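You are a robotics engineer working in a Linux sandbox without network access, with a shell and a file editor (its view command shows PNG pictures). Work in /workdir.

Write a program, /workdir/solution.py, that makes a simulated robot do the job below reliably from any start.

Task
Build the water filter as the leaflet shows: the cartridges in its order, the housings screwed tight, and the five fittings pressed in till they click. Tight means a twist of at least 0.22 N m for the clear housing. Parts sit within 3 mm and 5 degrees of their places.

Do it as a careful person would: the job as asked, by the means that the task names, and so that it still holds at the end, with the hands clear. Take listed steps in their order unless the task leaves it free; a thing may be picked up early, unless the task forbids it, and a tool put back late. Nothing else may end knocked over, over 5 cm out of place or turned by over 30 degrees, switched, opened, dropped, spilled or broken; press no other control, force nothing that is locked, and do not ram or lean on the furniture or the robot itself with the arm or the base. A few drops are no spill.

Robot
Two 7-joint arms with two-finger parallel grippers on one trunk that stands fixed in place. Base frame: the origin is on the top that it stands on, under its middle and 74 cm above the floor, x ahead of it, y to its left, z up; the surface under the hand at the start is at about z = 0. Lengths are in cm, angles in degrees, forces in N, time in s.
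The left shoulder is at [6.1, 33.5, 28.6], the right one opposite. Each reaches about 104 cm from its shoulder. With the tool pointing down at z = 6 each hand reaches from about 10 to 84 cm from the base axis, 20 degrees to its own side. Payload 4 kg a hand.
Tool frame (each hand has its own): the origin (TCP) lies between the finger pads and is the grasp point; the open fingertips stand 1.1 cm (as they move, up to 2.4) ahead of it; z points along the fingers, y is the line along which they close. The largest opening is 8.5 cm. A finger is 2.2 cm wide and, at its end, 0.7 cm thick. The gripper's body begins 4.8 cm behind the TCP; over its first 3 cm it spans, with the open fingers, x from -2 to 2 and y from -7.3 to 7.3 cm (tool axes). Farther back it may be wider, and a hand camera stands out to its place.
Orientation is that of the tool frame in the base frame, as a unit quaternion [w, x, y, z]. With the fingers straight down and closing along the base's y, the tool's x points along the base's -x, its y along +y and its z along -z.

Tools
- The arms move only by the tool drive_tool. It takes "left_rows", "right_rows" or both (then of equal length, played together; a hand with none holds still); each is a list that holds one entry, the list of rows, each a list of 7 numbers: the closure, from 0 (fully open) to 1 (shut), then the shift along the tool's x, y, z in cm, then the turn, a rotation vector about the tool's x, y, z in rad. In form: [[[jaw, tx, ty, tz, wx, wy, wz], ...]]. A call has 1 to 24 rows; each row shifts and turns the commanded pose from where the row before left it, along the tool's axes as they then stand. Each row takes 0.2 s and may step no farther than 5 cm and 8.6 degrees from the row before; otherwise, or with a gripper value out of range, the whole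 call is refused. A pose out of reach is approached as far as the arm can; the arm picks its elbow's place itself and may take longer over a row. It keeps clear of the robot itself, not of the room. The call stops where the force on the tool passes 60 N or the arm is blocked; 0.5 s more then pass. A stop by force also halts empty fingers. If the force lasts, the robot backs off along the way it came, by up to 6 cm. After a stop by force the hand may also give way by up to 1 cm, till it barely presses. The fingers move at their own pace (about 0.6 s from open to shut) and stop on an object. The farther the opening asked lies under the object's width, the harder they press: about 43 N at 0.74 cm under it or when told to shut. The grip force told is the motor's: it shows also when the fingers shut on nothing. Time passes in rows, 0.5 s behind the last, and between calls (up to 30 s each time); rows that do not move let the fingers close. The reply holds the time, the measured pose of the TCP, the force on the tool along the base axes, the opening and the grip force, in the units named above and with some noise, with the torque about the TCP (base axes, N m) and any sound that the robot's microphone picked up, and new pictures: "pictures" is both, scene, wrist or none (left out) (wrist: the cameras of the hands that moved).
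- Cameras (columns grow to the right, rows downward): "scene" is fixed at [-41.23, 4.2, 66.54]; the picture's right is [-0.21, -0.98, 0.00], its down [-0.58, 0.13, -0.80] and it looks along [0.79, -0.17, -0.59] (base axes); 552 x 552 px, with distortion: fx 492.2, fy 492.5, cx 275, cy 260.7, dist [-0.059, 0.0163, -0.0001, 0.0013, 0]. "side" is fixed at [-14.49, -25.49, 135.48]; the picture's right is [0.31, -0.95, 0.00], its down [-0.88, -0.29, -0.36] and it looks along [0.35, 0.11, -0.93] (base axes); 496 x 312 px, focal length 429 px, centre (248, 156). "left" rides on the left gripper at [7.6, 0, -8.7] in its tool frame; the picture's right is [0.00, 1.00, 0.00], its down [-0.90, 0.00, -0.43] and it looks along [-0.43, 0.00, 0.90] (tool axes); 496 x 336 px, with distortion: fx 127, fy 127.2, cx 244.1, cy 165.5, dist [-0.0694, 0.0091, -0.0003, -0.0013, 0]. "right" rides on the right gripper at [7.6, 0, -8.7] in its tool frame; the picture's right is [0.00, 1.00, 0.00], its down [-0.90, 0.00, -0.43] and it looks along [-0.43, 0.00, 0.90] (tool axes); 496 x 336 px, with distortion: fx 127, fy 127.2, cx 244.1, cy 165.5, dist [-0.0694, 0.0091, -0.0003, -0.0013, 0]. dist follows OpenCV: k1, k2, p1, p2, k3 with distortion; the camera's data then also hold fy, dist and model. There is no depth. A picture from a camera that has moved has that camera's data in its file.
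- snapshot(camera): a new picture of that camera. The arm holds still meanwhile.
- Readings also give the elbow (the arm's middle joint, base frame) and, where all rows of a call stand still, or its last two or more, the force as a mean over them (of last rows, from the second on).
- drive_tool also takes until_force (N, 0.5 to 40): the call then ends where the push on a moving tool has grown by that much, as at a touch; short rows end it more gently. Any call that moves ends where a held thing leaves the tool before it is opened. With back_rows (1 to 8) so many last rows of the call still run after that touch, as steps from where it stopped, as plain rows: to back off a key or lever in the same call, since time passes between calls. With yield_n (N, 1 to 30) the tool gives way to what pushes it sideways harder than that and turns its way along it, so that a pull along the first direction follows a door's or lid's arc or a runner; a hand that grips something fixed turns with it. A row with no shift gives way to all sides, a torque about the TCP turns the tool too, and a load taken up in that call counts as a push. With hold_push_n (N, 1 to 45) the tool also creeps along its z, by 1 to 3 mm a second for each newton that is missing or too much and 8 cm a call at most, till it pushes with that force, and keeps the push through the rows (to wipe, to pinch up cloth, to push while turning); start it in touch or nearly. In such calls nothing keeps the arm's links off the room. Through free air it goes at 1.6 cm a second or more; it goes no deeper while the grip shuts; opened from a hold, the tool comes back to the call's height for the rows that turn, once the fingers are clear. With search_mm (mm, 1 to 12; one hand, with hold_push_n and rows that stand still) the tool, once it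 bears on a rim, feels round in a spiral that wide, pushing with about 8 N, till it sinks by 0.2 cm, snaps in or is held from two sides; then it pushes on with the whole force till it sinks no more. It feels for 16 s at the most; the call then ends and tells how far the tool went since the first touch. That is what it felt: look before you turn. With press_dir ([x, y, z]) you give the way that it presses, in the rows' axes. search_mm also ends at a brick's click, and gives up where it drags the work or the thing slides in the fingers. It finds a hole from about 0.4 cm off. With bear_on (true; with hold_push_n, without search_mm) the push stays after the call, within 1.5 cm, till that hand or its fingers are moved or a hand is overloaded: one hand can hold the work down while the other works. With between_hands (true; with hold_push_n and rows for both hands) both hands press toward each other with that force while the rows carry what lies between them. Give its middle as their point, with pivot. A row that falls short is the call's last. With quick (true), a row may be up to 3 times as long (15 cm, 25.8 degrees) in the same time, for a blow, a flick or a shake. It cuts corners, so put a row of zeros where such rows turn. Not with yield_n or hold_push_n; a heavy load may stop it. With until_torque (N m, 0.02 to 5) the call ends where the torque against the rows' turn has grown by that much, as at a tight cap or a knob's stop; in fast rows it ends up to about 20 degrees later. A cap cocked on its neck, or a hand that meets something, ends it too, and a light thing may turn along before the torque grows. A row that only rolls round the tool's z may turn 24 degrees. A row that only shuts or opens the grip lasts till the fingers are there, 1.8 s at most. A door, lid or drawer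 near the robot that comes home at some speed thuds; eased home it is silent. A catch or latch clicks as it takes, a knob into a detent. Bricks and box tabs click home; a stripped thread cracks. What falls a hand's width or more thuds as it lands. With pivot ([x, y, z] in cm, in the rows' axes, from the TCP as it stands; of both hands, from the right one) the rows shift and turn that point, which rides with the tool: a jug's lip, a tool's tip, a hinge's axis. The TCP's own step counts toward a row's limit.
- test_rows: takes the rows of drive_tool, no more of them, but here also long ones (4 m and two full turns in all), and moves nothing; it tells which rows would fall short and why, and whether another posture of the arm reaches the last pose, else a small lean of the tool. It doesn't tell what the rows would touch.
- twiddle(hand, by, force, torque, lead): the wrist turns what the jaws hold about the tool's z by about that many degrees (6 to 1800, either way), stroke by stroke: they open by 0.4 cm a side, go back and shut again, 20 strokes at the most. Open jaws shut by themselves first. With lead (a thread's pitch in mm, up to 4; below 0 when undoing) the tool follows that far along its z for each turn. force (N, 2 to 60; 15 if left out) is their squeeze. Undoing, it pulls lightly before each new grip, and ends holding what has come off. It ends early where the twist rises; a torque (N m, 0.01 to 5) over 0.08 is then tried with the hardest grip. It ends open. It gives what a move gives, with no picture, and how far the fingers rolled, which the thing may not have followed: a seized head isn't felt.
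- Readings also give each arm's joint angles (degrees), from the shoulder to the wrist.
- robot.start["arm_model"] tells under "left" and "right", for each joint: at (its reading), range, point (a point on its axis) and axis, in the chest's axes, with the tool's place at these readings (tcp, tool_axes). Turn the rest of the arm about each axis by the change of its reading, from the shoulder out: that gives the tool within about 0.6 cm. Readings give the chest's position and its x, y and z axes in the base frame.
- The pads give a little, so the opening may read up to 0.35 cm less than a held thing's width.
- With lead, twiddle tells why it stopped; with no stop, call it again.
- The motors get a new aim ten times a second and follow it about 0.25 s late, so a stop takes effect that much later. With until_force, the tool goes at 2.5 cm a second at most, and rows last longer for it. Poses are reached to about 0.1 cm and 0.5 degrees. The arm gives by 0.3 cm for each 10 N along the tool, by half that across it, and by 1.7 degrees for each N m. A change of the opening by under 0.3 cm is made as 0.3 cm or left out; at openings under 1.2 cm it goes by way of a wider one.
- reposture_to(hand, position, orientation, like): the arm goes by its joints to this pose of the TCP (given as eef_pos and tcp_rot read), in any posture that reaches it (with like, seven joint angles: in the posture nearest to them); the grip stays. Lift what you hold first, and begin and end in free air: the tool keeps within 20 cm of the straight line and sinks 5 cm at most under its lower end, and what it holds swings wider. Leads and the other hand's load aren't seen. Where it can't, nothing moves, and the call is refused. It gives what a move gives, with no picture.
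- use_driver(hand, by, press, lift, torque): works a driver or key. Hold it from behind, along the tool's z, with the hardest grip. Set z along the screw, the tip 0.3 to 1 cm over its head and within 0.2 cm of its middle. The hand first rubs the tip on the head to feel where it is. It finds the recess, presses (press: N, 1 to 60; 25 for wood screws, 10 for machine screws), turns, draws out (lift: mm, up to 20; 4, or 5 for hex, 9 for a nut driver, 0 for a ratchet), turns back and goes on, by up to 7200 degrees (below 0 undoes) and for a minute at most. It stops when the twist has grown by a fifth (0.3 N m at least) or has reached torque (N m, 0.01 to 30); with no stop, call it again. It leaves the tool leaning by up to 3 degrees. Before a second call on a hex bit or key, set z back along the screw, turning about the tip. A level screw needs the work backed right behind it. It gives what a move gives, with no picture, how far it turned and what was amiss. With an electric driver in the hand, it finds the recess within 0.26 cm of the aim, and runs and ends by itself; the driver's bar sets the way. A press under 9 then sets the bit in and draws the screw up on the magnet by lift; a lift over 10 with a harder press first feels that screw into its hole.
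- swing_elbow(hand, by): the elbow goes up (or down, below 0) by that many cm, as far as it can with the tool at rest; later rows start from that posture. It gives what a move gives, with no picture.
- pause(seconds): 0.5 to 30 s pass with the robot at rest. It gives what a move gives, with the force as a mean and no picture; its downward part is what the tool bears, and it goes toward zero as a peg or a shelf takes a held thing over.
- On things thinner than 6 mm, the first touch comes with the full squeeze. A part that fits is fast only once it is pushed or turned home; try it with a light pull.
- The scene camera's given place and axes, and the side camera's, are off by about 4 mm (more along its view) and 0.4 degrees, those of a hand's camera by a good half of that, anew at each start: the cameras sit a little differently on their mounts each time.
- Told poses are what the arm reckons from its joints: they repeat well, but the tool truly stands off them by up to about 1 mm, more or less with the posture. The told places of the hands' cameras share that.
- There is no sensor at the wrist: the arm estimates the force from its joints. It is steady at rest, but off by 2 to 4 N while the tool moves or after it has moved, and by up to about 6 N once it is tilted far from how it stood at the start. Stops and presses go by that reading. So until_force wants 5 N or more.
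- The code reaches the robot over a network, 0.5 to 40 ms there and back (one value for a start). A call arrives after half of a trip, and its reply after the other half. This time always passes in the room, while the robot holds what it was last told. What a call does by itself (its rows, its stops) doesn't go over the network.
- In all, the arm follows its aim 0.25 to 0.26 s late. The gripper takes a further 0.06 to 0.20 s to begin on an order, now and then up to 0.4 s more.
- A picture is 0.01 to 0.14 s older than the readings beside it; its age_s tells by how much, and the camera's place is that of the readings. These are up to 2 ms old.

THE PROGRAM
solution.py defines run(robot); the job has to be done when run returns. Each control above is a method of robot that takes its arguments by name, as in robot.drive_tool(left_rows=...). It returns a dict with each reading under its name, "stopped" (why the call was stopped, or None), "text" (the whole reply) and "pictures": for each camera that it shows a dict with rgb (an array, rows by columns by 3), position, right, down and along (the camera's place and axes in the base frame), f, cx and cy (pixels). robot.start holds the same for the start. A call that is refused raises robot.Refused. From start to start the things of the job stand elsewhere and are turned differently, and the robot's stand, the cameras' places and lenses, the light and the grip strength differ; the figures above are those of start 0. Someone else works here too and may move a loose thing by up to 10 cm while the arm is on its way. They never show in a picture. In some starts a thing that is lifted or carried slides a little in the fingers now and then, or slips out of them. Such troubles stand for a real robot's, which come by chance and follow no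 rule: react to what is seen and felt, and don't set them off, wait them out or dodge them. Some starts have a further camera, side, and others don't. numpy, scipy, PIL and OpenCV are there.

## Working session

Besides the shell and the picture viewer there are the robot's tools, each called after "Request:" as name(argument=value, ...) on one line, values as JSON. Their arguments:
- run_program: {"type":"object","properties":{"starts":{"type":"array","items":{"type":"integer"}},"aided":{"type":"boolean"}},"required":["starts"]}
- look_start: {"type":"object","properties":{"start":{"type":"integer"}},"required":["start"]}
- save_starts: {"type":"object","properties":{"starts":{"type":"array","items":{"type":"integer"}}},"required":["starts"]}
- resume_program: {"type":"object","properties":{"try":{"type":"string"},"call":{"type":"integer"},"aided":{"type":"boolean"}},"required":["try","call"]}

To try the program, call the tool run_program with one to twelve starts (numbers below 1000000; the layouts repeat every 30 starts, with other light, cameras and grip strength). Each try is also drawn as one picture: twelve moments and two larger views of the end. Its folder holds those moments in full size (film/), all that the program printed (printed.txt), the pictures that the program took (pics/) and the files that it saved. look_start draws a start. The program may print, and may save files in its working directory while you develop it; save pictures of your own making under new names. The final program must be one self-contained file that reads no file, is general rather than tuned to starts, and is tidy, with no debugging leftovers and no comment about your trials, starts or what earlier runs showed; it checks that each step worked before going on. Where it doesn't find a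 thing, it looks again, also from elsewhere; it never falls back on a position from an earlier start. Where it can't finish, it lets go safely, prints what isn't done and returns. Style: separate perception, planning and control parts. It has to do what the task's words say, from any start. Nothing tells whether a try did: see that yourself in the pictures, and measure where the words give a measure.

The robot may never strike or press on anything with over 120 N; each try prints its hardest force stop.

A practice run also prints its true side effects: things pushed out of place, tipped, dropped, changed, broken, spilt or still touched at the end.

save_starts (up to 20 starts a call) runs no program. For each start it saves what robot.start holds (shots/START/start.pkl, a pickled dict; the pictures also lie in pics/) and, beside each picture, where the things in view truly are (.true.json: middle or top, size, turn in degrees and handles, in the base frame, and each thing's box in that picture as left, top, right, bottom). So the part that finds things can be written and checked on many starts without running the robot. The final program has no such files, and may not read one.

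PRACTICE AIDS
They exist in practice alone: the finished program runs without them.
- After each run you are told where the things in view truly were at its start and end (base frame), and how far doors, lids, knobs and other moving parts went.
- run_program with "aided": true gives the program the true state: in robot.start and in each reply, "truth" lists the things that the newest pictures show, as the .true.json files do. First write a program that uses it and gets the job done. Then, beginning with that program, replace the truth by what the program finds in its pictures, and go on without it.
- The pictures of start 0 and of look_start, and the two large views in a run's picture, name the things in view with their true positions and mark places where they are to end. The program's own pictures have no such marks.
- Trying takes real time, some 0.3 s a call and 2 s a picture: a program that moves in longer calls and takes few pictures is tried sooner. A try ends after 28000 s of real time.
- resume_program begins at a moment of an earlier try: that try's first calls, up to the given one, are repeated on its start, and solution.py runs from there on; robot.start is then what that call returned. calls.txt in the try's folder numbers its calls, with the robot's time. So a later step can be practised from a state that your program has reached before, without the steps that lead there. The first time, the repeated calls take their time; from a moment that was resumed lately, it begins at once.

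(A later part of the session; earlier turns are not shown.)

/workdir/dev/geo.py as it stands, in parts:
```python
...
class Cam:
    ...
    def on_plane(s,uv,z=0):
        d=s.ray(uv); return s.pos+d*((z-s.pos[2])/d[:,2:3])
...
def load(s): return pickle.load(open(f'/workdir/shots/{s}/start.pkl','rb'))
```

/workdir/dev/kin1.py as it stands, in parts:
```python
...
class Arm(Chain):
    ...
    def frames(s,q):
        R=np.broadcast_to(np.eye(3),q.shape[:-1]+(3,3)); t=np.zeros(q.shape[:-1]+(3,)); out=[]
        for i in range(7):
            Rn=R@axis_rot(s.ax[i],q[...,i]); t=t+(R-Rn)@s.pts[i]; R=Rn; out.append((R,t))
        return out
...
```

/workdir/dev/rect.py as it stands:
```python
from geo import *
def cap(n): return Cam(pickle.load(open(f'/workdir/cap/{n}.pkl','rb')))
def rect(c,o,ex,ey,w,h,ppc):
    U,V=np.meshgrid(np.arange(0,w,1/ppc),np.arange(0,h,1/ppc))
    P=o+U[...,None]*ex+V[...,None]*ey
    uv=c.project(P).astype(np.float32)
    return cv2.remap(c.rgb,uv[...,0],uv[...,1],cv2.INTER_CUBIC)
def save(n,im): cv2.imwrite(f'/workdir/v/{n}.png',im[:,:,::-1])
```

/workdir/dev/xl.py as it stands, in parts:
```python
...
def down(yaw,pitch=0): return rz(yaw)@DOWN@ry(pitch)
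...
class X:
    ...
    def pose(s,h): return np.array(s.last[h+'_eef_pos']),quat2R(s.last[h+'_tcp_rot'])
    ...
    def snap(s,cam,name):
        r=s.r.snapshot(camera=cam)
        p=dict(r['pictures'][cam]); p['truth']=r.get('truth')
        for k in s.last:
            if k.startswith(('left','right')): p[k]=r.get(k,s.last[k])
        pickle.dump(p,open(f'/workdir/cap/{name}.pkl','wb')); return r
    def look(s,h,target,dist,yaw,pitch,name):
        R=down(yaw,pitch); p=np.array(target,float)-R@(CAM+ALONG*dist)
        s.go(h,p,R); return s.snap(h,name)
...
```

View /workdir/v/hs.png

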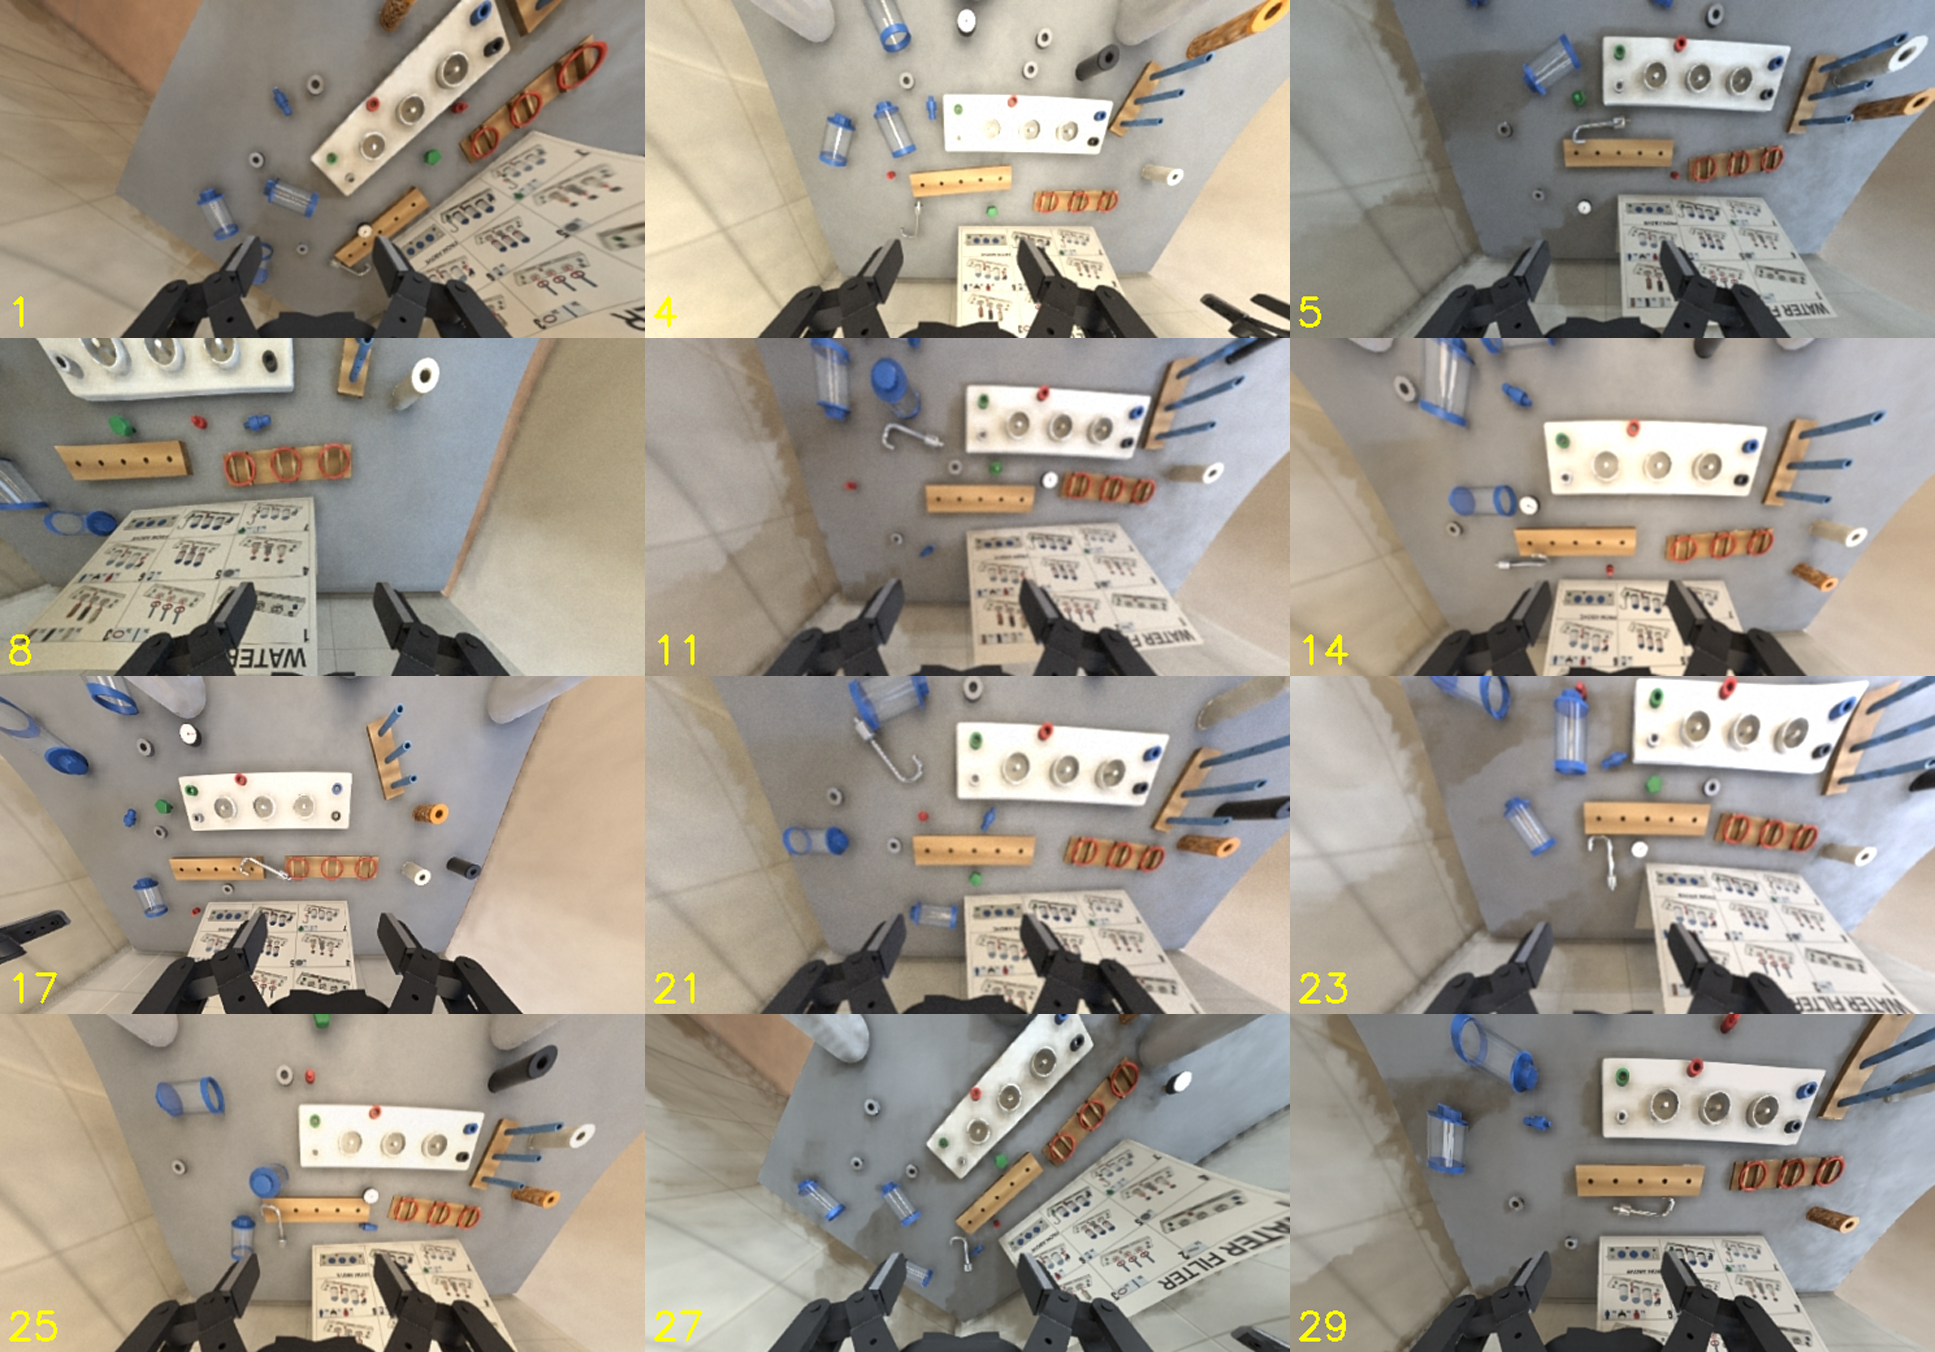

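```bash
cd /workdir/dev; python3 -c "
from rect import *
d=load(6); sc=Cam(d['pictures']['scene']); k=552/640
for n,p,z in [('red',(227,255),1),('gauge',(306,229),1.5),('blue',(181,302),1.1),('green',(386,196),1.5),('tapbody',(338,145),1),('taptop',(336,114),0.5),('collar',(347,173),.6)]:
  print(n,sc.on_plane(np.array(p)*k,z))
"
cd ..; cat > solution.py <<'EOF'
import sys,os,time
def run(robot):
    sys.path.insert(0,'/workdir/dev')
    from xl import X,down,np,grip,jaw_for,CAM,rz,R2quat,Rot
    from geo import Cam
    x=X(robot); d=robot.start
    sc=Cam(d['pictures']['scene']); k=552/640
    P={n:sc.on_plane(np.array(p)*k,z)[0] for n,p,z in [('red',(227,255),1),('gauge',(306,229),1.5),('blue',(181,302),1.1),('green',(386,196),1.5),('tap',(338,132),1),('collar',(427,331),.6)]}
    x.go('left',[30,30,36],down(30))
    def views(n,yaws,h=9.5,backs=(0,5)):
        for yaw in yaws:
          for back in backs:
            R=down(yaw,-12); c=np.r_[P[n][:2],h]-rz(yaw)@[back,0,0]+rz(yaw)@[-1,0,0]
            p=c-R@CAM
            if back==backs[0]:
                x.go('right',np.r_[x.pose('right')[0][:2],14]); x.go('right',np.r_[p[:2],14],R)
            x.go('right',p,R); x.snap('right',f'p_{n}_{yaw}_{back}')
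    x.go('right',[50,-28,20],down(0))
    views('green',(0,-90),11)
    views('tap',(0,-90),10.5)
    views('gauge',(-40,-130),12)
    views('red',(-45,-120),11.5)
    views('blue',(-50,-120),11.5)
    x.go('right',[40,-5,18])
EOF
```

```text
red [[51.00658026 -3.93846055  1.        ]]
gauge [[ 50.04372483 -18.43163595   1.5       ]]
blue [[44.82600188  6.50120257  1.1       ]]
green [[ 51.01445615 -35.08723874   1.5       ]]
tapbody [[ 68.17477096 -34.1648755    1.        ]]
taptop [[ 77.69517761 -38.66069922   0.5       ]]
collar [[ 60.55589866 -32.139057     0.6       ]]
```

Request:
run_program(starts=[6])

```text
start 6: the program ran to its end; ended at 66 s after 63 calls; force stops 0; side effects: none; picture: runs/008_start6/film.png
truly, at the start (base frame, cm): red seal middle [25.5, 14.4, 1.9], turned -51.0 degrees; core tube middle [12.0, -0.3, 5.6], turned -52.0 degrees; white cartridge middle [20.7, 22.4, 3.6], turned 103.0 degrees; grey collar middle [21.7, -26.3, 0.6], turned -166.0 degrees; red seal middle [31.1, 7.4, 1.9], turned -51.0 degrees; core tube middle [16.1, 2.9, 5.6], turned -52.0 degrees; black cartridge middle [15.4, 16.7, 3.6], turned 78.0 degrees; grey collar middle [19.5, -18.7, 0.6], turned -139.0 degrees; red seal middle [36.8, 0.3, 1.9], turned -51.0 degrees; core tube middle [20.1, 6.1, 5.6], turned -52.0 degrees; orange cartridge middle [6.0, 13.9, 3.6], turned -69.0 degrees; grey collar middle [59.6, -32.5, 0.6], turned -41.0 degrees; clear housing middle [33.6, -39.8, 2.9], turned 17.0 degrees; clear housing middle [71.7, -13.8, 2.9], turned -77.0 degrees; clear housing middle [48.1, -53.4, 2.9], turned -84.0 degrees; pressure gauge middle [49.8, -17.6, 1.3], turned 162.0 degrees
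truly, at the end (base frame, cm): red seal middle [25.5, 14.4, 1.9], turned -51.0 degrees; core tube middle [12.0, -0.3, 5.6], turned -52.0 degrees; white cartridge middle [20.7, 22.4, 3.6], turned 103.0 degrees; grey collar middle [21.7, -26.3, 0.6], turned -166.0 degrees; red seal middle [31.1, 7.4, 1.9], turned -51.0 degrees; core tube middle [16.1, 2.9, 5.6], turned -52.0 degrees; black cartridge middle [15.4, 16.7, 3.6], turned 78.0 degrees; grey collar middle [19.5, -18.7, 0.6], turned -139.0 degrees; red seal middle [36.8, 0.3, 1.9], turned -51.0 degrees; core tube middle [20.1, 6.1, 5.6], turned -52.0 degrees; orange cartridge middle [6.0, 13.9, 3.6], turned -69.0 degrees; grey collar middle [59.6, -32.5, 0.6], turned -41.0 degrees; clear housing middle [33.6, -39.8, 2.9], turned 17.0 degrees; clear housing middle [71.7, -13.8, 2.9], turned -77.0 degrees; clear housing middle [48.1, -53.4, 2.9], turned -84.0 degrees; pressure gauge middle [49.8, -17.6, 1.3], turned 162.0 degrees
 0.02 -0.01] ang 0.27 F [1.3, -1.2, 0.9] q [-7.0, 46.4, -37.4, 104.1, 39.2, 55.6, -1.5] t 38.8
go right [ 47.96 -20.92   5.07] err [-0.05 -0.   -0.  ] ang 0.27 F [0.3, 0.5, 0.7] q [-2.1, 49.8, -37.1, 95.4, 37.8, 60.3, -1.3] t 39.7
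go right [ 47.91 -20.92  14.  ] err [ 0.05 -0.04 -0.04] ang 0.16 F [-0.4, -0.3, 0.4] q [-5.0, 42.3, -42.4, 91.0, 32.6, 71.4, 3.1] t 41.5
go right [56.84 -9.77 14.  ] err [ 0.01 -0.02  0.02] ang 0.25 F [-0.6, 1.0, 1.2] q [3.2, 52.8, -55.9, 80.0, 56.5, 74.5, 68.0] t 44.2
go right [56.84 -9.77  4.57] err [-0.07  0.02  0.01] ang 0.18 F [0.5, 0.5, 0.5] q [4.7, 60.1, -51.0, 84.6, 63.1, 65.5, 61.9] t 45.1
go right [53.3  -6.23  4.57] err [ 0.02 -0.07 -0.02] ang 0.27 F [-0.2, -0.4, 1.2] q [9.4, 59.1, -50.6, 87.0, 62.5, 65.2, 55.9] t 46.0
go right [53.32 -6.3  14.  ] err [-0.06 -0.01  0.06] ang 0.28 F [0.5, -0.7, -1.0] q [7.4, 51.8, -56.2, 82.5, 55.6, 74.4, 62.5] t 47.0
go right [ 46.89 -11.08  14.  ] err [0.03 0.06 0.05] ang 0.29 F [0.0, 0.8, 0.0] q [8.1, 45.7, -43.0, 84.5, 33.7, 75.1, 1.8] t 49.5
go right [ 46.89 -11.08   4.57] err [ 0.07 -0.03  0.03] ang 0.29 F [-0.7, 0.0, 0.2] q [9.4, 53.7, -39.5, 89.2, 39.5, 64.1, -2.3] t 51.2
go right [49.39 -6.75  4.57] err [-0.03  0.05 -0.04] ang 0.34 F [0.6, 0.2, 0.3] q [14.8, 57.5, -38.4, 78.8, 38.4, 69.2, -1.6] t 52.2
go right [49.36 -6.7  14.  ] err [ 0.03 -0.07  0.03] ang 0.38 F [0.9, -0.2, -0.3] q [13.4, 50.2, -42.3, 74.5, 34.6, 79.7, 1.6] t 53.3
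go right [50.12  0.19 14.  ] err [-0.05 -0.02 -0.05] ang 0.30 F [1.4, -0.2, -0.2] q [17.4, 53.7, -54.4, 76.7, 53.7, 78.4, 53.5] t 55.6
go right [50.12  0.19  4.57] err [-0.01  0.11 -0.02] ang 0.21 F [0.3, 0.6, 1.0] q [19.0, 60.3, -48.9, 81.3, 58.8, 68.5, 48.1] t 56.7
go right [46.91  4.02  4.57] err [ 0.02 -0.09  0.04] ang 0.11 F [0.3, -0.1, 0.6] q [24.1, 61.0, -49.6, 80.2, 58.5, 70.1, 43.7] t 57.6
go right [46.93  3.93 14.  ] err [-0.13  0.05 -0.1 ] ang 0.38 F [1.2, 0.0, 0.4] q [22.9, 53.8, -54.0, 76.2, 53.2, 78.9, 48.7] t 59.3
go right [40.7  -0.64 14.  ] err [-0.02 -0.03  0.02] ang 0.18 F [-0.7, -1.0, -1.3] q [21.8, 47.6, -43.5, 81.0, 31.9, 76.8, -9.9] t 61.6
go right [40.7  -0.64  4.57] err [ 0.04 -0.    0.19] ang 0.18 F [1.1, 0.1, -0.6] q [23.1, 55.3, -40.2, 85.3, 37.1, 66.3, -13.4] t 63.3
go right [43.2   3.69  4.57] err [-0.14  0.01 -0.02] ang 0.41 F [0.4, 0.2, 0.7] q [27.6, 59.8, -39.2, 73.3, 36.2, 72.2, -10.6] t 64.3
go right [40 -5 18] err [ 0.05 -0.04 -0.23] ang 0.52 F [0.0, 0.1, -0.6] q [15.8, 41.2, -45.6, 86.0, 29.7, 77.9, -6.7] t 66.4
```

```bash
cd /workdir/dev; cat >> rect.py <<'EOF'
def grid(im,ppc,col=(255,255,0)):
    im=np.ascontiguousarray(im)
    for a in range(0,im.shape[0],ppc):
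        for b in range(0,im.shape[1],ppc): cv2.circle(im,(b,a),1,col,-1)
    return im
def face(c,P,size,ppc):
    """plane through P square to the line of sight, vertical kept upright"""
    d=(P-c.pos)/np.linalg.norm(P-c.pos); ex=np.cross(d,[0,0,1.]); ex/=np.linalg.norm(ex); ey=np.cross(d,ex)
    return grid(rect(c,P-(ex+ey)*size/2,ex,ey,size,size,ppc),ppc)
def top(c,P,size,ppc,yaw=0):
    ex=np.array([np.cos(np.radians(yaw)),np.sin(np.radians(yaw)),0]); ey=np.cross(ex,[0,0,1.])
    return grid(rect(c,P-(ex+ey)*size/2,ex,ey,size,size,ppc),ppc)
def sheet(n,ims,cols):
    ims=ims+[ims[0]*0]*(-len(ims)%cols)
    save(n,np.vstack([np.hstack(ims[i:i+cols]) for i in range(0,len(ims),cols)]))
EOF
python3 -c "
from rect import *
import glob
P=dict(red=[51,-3.9,1],gauge=[49.8,-17.6,1.3],blue=[44.8,6.5,1.1],green=[50.5,-35.1,1.5])
ims=[]
for n in P:
  for f in sorted(glob.glob(f'../cap/p_{n}_*')):
    ims.append(face(cap(f[7:-4]),np.array(P[n]),7,50))
sheet('parts',ims,4)
ims=[top(cap(f[7:-4]),np.array([71.5,-35.6,1.0]),16,50,-25) for f in sorted(glob.glob('../cap/p_tap_*'))]
sheet('tap',[i[100:700] for i in ims],2)
"

```

```text
(no output)
```

View /workdir/v/parts.png

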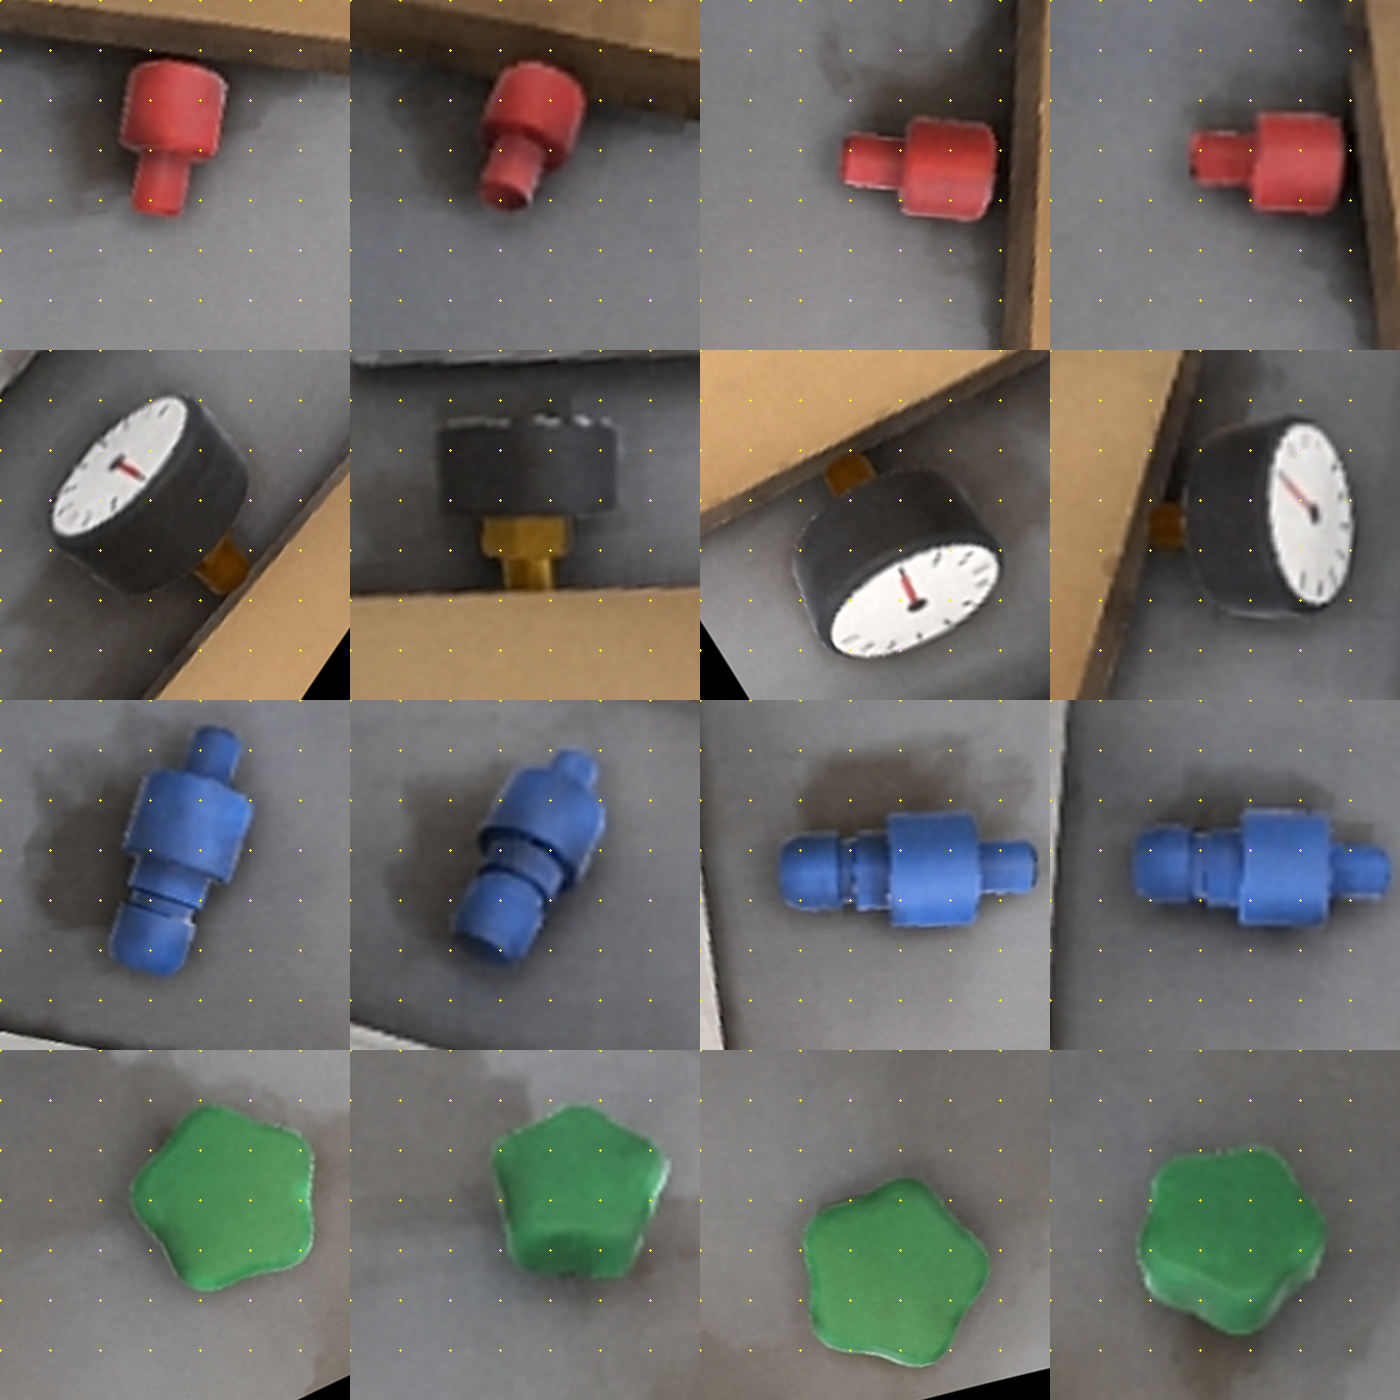

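View /workdir/v/tap.png

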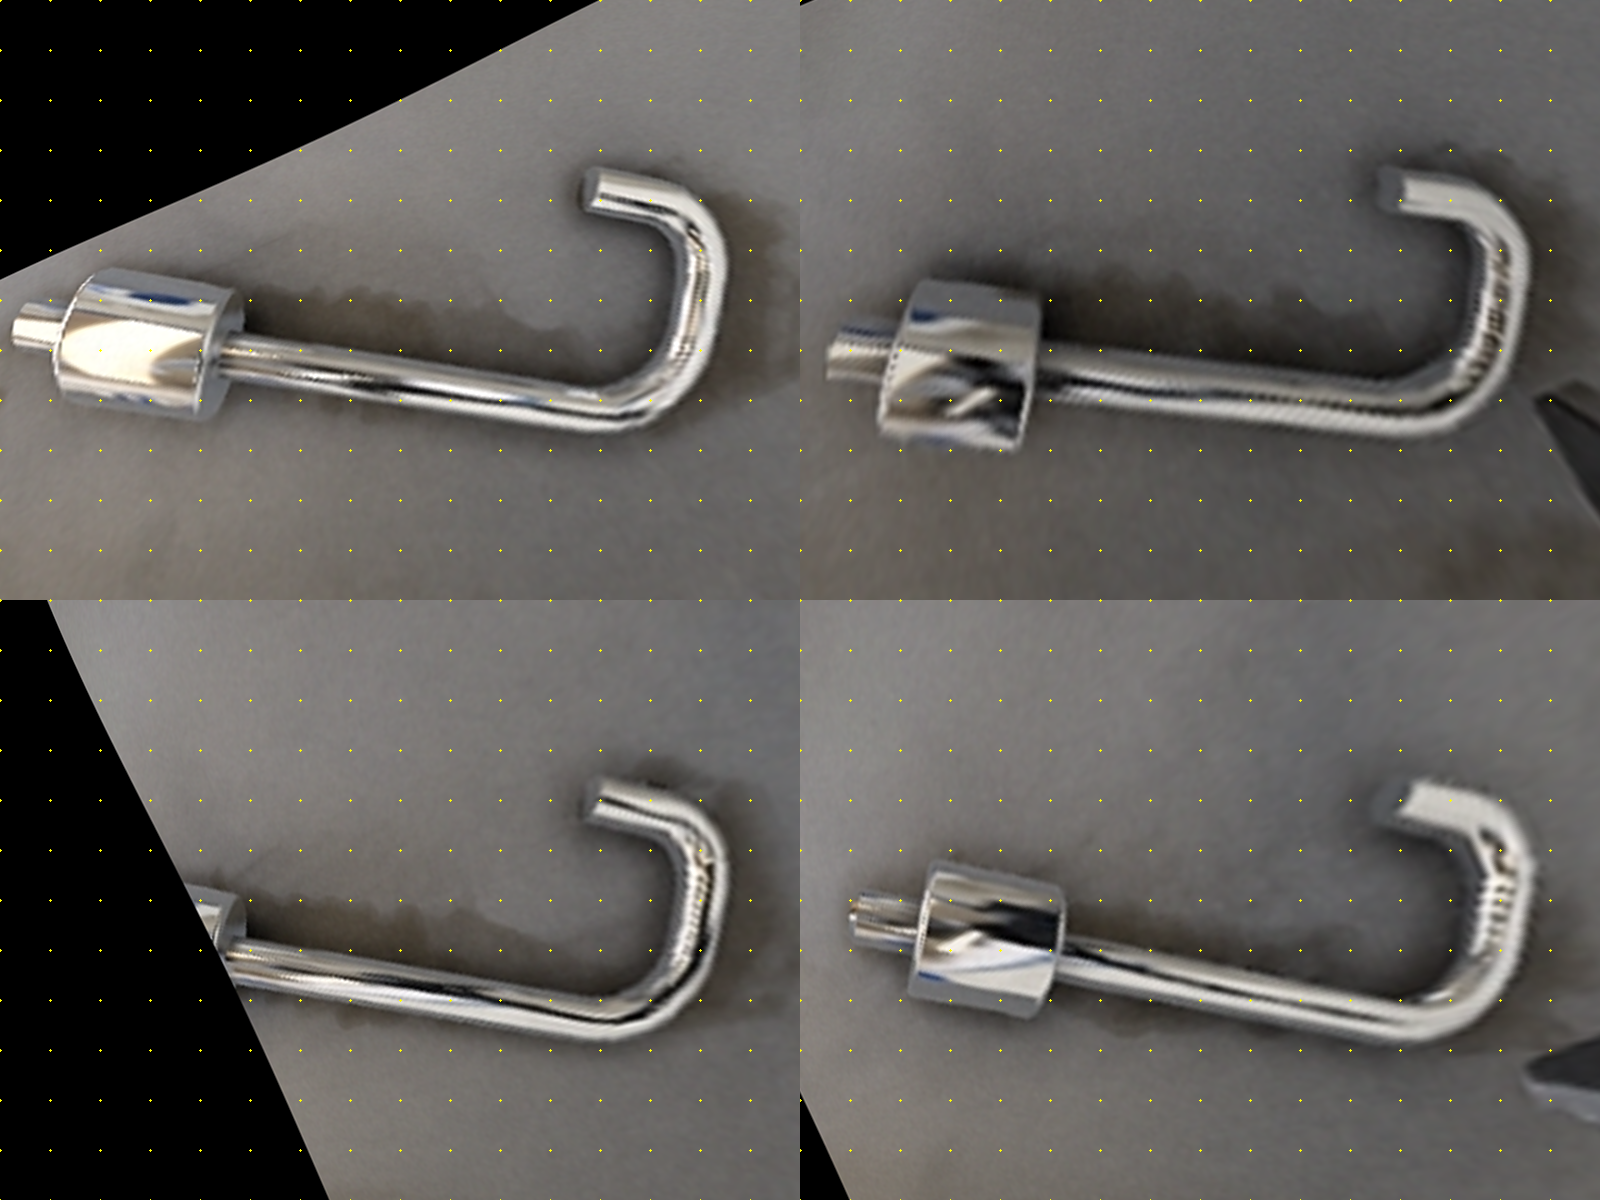

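```bash
mkdir -p /workdir/dev/src; cd /workdir/dev; cat > src/a_common.py <<'EOF'
"""Builds the water filter as its leaflet shows.

The file has five parts: geometry, the models of the things, perception, planning and control.
Lengths are in cm, angles in radians unless a name says otherwise, poses are 4 x 4 matrices.
"""
import os

os.environ.setdefault("OMP_NUM_THREADS", "1")
os.environ.setdefault("OPENBLAS_NUM_THREADS", "1")

from dataclasses import dataclass, field

import cv2
import numpy as np
from scipy.spatial.transform import Rotation

cv2.setNumThreads(1)

# ======================================================================================
# Geometry
# ======================================================================================

EX, EY, EZ = np.eye(3)
DEG = np.pi / 180
DOWN = np.diag([-1.0, 1.0, -1.0])
HANDS = ("left", "right")


def norm(v):
    return np.linalg.norm(v, axis=-1)


def unit(v):
    return v / np.maximum(norm(v), 1e-9)[..., None]


def dot(a, b):
    return (a * b).sum(-1)


def wrap(angle):
    return (angle + np.pi) % (2 * np.pi) - np.pi


def heading(v):
    return np.arctan2(v[..., 1], v[..., 0])


def direction(angle):
    return np.stack([np.cos(angle), np.sin(angle), np.zeros_like(angle)], -1)


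def about(axis, angle):
    """Rotation matrices about one unit axis by one angle or an array of them."""
    x, y, z = axis
    k = np.array([[0, -z, y], [z, 0, -x], [-y, x, 0.0]])
    angle = np.asarray(angle, float)[..., None, None]
    return np.eye(3) + np.sin(angle) * k + (1 - np.cos(angle)) * (k @ k)


def from_rotvec(v):
    v = np.asarray(v, float)
    return Rotation.from_rotvec(v.reshape(-1, 3)).as_matrix().reshape(v.shape[:-1] + (3, 3))


def to_rotvec(r):
    return Rotation.from_matrix(r.reshape(-1, 3, 3)).as_rotvec().reshape(r.shape[:-2] + (3,))


def swing(a, b):
    """The smallest rotation that takes the direction a to the direction b."""
    axis = np.cross(a, b)
    return from_rotvec(unit(axis) * np.arctan2(norm(axis), dot(a, b))[..., None])


def pose(position=(0.0, 0.0, 0.0), rotation=np.eye(3)):
    position = np.asarray(position, float)
    out = np.zeros(np.broadcast_shapes(position.shape[:-1], rotation.shape[:-2]) + (4, 4))
    out[..., :3, :3], out[..., :3, 3], out[..., 3, 3] = rotation, position, 1
    return out


def inverse(t):
    r = np.swapaxes(t[..., :3, :3], -1, -2)
    return pose(-(r @ t[..., :3, 3:])[..., 0], r)


def apply(t, points):
    """Points of a frame in its parent; for a stack of poses, one set of points per pose."""
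    points = np.asarray(points, float)
    if points.ndim == 1:
        return t[..., :3, :3] @ points + t[..., :3, 3]
    return points @ np.swapaxes(t[..., :3, :3], -1, -2) + t[..., None, :3, 3]


def shifted(t, by):
    return pose(t[..., :3, 3] + by, t[..., :3, :3])


def turned(t, rotation, point):
    """The pose t after a rotation (in the parent's axes) about a point."""
    arm = (t[..., :3, 3] - point)[..., None]
    return pose((rotation @ arm)[..., 0] + point, rotation @ t[..., :3, :3])


def spun(angle):
    return pose(rotation=about(EZ, angle))


def lean(t):
    """The angle between a frame's z axis and the vertical."""
    return np.arccos(np.clip(t[..., 2, 2], -1, 1))


def grid(*axes):
    """All combinations of the values given, one array for each argument."""
    return [a.ravel() for a in np.meshgrid(*axes, indexing="ij")]
EOF
cat > src/b_models.py <<'EOF'
# ======================================================================================
# Models of the things
# ======================================================================================

# Looks: hue (colour minus its mean, over its brightness) and the range of brightness, the bench being 1.
LOOKS = {
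    "none": ((0, 0, 0), 0.45, 1.3),
    "red": ((0.9, -0.45, -0.45), 0.3, 2.5),
    "green": ((-0.25, 0.45, -0.2), 0.3, 2.5),
    "blue": ((-0.45, -0.08, 0.53), 0.3, 2.5),
    "sky": ((-0.4, 0.02, 0.38), 0.3, 2.5),
    "orange": ((0.55, 0.02, -0.57), 0.3, 2.5),
    "wood": ((0.38, 0.0, -0.38), 0.3, 2.5),
    "white": ((0, 0, 0), 1.35, 3.0),
    "pale": ((0, 0, 0), 0.6, 3.0),
    "grey": ((0, 0, 0), 0.95, 1.7),
    "dim": ((0, 0, 0), 0.3, 0.95),
    "soot": ((0, 0, 0), 0.3, 0.85),
    "black": ((0, 0, 0), 0.0, 0.55),
    "chrome": ((0, 0, 0), 0.0, 3.0),
}
LOOK = {name: i for i, name in enumerate(LOOKS)}
HUE = np.array([look[0] for look in LOOKS.values()], float)
BRIGHTNESS = np.array([look[1:] for look in LOOKS.values()])


@dataclass
class Drum:
    """A cylinder from a to b, perhaps bored, with the looks of its side, its ends and its bore."""
    a: np.ndarray
    b: np.ndarray
    radius: float
    side: str
    ends: str = None
    bore: float = 0.0
    inside: str = None


def drum(z0, z1, radius, *looks, at=(0, 0), **more):
    return Drum(np.r_[at, z0], np.r_[at, z1], radius, *looks, **more)


def pipe(points, radius, look):
    points = np.asarray(points, float)
    slack = 0.04 * unit(points[1:] - points[:-1])
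    return [Drum(a - s, b + s, radius, look) for a, b, s in zip(points[:-1], points[1:], slack)]


class Shape:
    """A body made of drums. It tells what a ray sees and where its edges lie."""

    def __init__(self, drums):
        self.drums = drums
        self.a = np.array([d.a for d in drums], float)
        span = np.array([d.b for d in drums]) - self.a
        self.length, self.axis = norm(span), unit(span)
        self.radius = np.array([d.radius for d in drums])
        self.bore = np.array([d.bore for d in drums])
        self.looks = np.array([[LOOK[n or d.side] for n in (d.side, d.inside, d.ends, d.ends)] for d in drums])
        across = unit(np.cross(self.axis, np.where(np.abs(self.axis[:, 1:2]) < 0.9, EY, EZ)))
        self.frames = np.stack([across, np.cross(self.axis, across), self.axis], -1)
        self.hull = np.concatenate([self._rim(i, z, self.radius[i], 16)[0]
                                    for i in range(len(drums)) for z in (0, self.length[i])])

    def _rim(self, i, z, radius, count):
        angle = (np.arange(count) + 0.5) * 2 * np.pi / count
        axes = self.frames[i].T
        return self.a[i] + (radius * direction(angle) + z * EZ) @ axes, direction(angle + np.pi / 2) @ axes

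    def cast(self, eye, rays):
        """The look and the distance of the first surface that each ray meets."""
        o = np.einsum("mi,mij->mj", eye - self.a, self.frames)
        d = np.einsum("ni,mij->nmj", rays, self.frames)
        a, b = dot(d[..., :2], d[..., :2]) + 1e-12, dot(d[..., :2], o[:, :2])
        hits = []
        for radius, sign in ((self.radius - 0.01, -1), (self.bore + 0.01, 1)):
            root = b * b - a * (dot(o[:, :2], o[:, :2]) - radius ** 2)
            t = (-b + sign * np.sqrt(np.abs(root))) / a
            z = o[:, 2] + t * d[..., 2]
            hits.append(np.where((root > 0) & (radius > 0.02) & (z > 0) & (z < self.length), t, np.inf))
        for z in (0.0, self.length):
            t = (z - o[:, 2]) / np.where(np.abs(d[..., 2]) < 1e-9, 1e-9, d[..., 2])
            r = norm(o[:, :2] + t[..., None] * d[..., :2])
            hits.append(np.where((r >= self.bore) & (r < self.radius), t, np.inf))
        hits = np.stack(hits, -1).reshape(len(rays), self.looks.size)
        hits[hits < 0] = np.inf
        first = hits.argmin(1)
        distance = hits[np.arange(len(rays)), first]
        return np.where(np.isfinite(distance), self.looks.ravel()[first], 0), distance

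    def edges(self, eye, spacing):
        """Points on the edges seen from the eye, their normals, and the looks behind and ahead of them."""
        pieces = []
        for i, length in enumerate(self.length):
            if length > 0.1 or self.bore[i] == 0:
                for z, radius in zip(*grid((0, length) if length > 0.1 else (length,),
                                           {self.radius[i], self.bore[i]} - {0})):
                    pieces.append(self._rim(i, z, radius, max(10, int(2 * np.pi * radius / spacing))))
            local = (eye - self.a[i]) @ self.frames[i]
            if norm(local[:2]) > self.radius[i] and length > 0.3:
                count = max(1, int(length / spacing))
                half = np.arccos(self.radius[i] / norm(local[:2]))
                angle, z = grid(heading(local) + np.array([-half, half]), (np.arange(count) + 0.5) / count)
                points = self.radius[i] * direction(angle) + np.outer(z * length, EZ)
                pieces.append((self.a[i] + points @ self.frames[i].T, np.tile(self.axis[i], (len(z), 1))))
        points, tangents = (np.concatenate(p) for p in zip(*pieces))
        seen = self.cast(eye, unit(points - eye))[1] > norm(points - eye) - 0.12
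        points, normals = points[seen], unit(np.cross(tangents, points - eye)[seen])
        behind, ahead = (self.cast(eye, unit(points + side * 0.13 * normals - eye))[0] for side in (-1, 1))
        keep = behind != ahead
        return points[keep], normals[keep], behind[keep], ahead[keep]


def cartridge_shape(side, ends):
    return Shape([drum(0, 7.2, 1.92, side, ends, bore=0.78, inside="black" if ends == "soot" else "dim")])


def tap_shape():
    bend = [(2.15 - 2.15 * np.cos(a), 0, 11.4 + 1.9 * np.sin(a)) for a in np.linspace(0, np.pi, 7)]
    return Shape([drum(0, 1.2, 0.5, "chrome"), drum(1.2, 3.6, 1.3, "chrome")]
                 + pipe([(0, 0, 3.6)] + bend + [(4.3, 0, 10.9)], 0.43, "chrome"))


SHAPES = {
    "tube": Shape([drum(0, 8.8, 0.68, "sky", bore=0.42, inside="black")]),
    "seal": Shape(pipe(2.75 * direction(np.arange(17) * np.pi / 8) + 0.25 * EZ, 0.25, "red")),
    "white": cartridge_shape("pale", "white"),
    "black": cartridge_shape("black", "soot"),
    "orange": cartridge_shape("orange", "orange"),
    "collar": Shape([drum(0, 1.2, 1.52, "dim", "grey", bore=0.74, inside="black")]),
    "housing": Shape([drum(0, 1.2, 2.9, "blue", bore=2.6), drum(9.2, 9.8, 2.9, "blue"),
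                      drum(9.8, 11.0, 1.8, "blue")]),
    "plug": Shape([drum(0, 1.2, 0.5, "red"), drum(1.2, 2.9, 1.0, "red")]),
    "gauge": Shape([drum(0, 1.2, 0.5, "orange"), drum(1.2, 1.9, 0.85, "orange"), drum(1.9, 3.55, 1.8, "black"),
                    drum(3.55, 3.6, 1.6, "white")]),
    "connector": Shape([drum(0, 1.2, 0.5, "blue"), drum(1.2, 2.8, 1.1, "blue"), drum(2.8, 4.8, 0.75, "blue")]),
    "knob": Shape([drum(0, 1.2, 0.5, "green"), drum(1.2, 2.0, 0.8, "green"), drum(2.0, 3.0, 1.55, "green")]),
    "tap": tap_shape(),
}

# The manifold's frame: its middle socket, x toward the tap's end, y toward the leaflet.
PLATE_TOP, PORT_TOP, SOCKET_TOP, PIN_TOP = 2.0, 3.6, 3.4, 4.2
SOCKETS = [(-8.85, 0.0), (0.0, 0.0), (8.85, 0.0)]
PORTS = {"gauge": (-15.85, 1.7), "connector": (-15.85, -3.8), "plug": (4.4, -5.5),
         "tap": (15.85, 1.7), "knob": (15.85, -3.8)}
PORT_LOOKS = {"gauge": "black", "connector": "blue", "plug": "red", "tap": "grey", "knob": "green"}
PLATE_LOW, PLATE_HIGH = np.array([-19.0, -7.0, 0.0]), np.array([19.0, 4.6, PLATE_TOP])
EOF
cat > build.py <<'EOF'
import glob,sys
src='\n\n'.join(open(f).read().rstrip()+'\n' for f in sorted(glob.glob('/workdir/dev/src/*.py')))
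open('/workdir/dev/sol.py','w').write(src)
if len(sys.argv)>1:
    extra='' if sys.argv[1]=='final' else '\n\n'+open(sys.argv[1]).read()
    open('/workdir/solution.py','w').write(src+extra)
EOF
python3 -c "
from rect import *
ims=[]
c=cap('base7'); ims.append(face(c,np.array([33,-13.76,3]),8,56))
c=cap('base-14'); ims.append(face(c,np.array([33,-13.76,3]),8,56))
ims.append(face(c,np.array([19.1,-5.1,3]),8,56))
ims.append(face(cap('base14'),np.array([32.1,-20.7,3]),8,56))
ims.append(face(cap('green_above'),np.array([53.4,-27.3,2]),8,56))
ims.append(face(cap('blue_above'),np.array([53.4,-27.3,2]),8,56))
ims.append(face(cap('blue_pre'),np.array([53.4,-27.3,2]),8,56))
ims.append(face(cap('collar_pre'),np.array([26.6,-25.9,.6]),8,56))
ims.append(face(cap('collar_pre'),np.array([30.1,-37.5,2.9]),16,28))
ims.append(face(cap('base14'),np.array([55.1,-37.0,2.9]),16,28))
ims.append(face(cap('leaf6'),np.array([31,9.1,1.9]),8,56))
ims.append(face(cap('gauge_pre'),np.array([26,-17,1]),16,28))
sheet('parts',ims,4)
"

```

```text
(no output)
```

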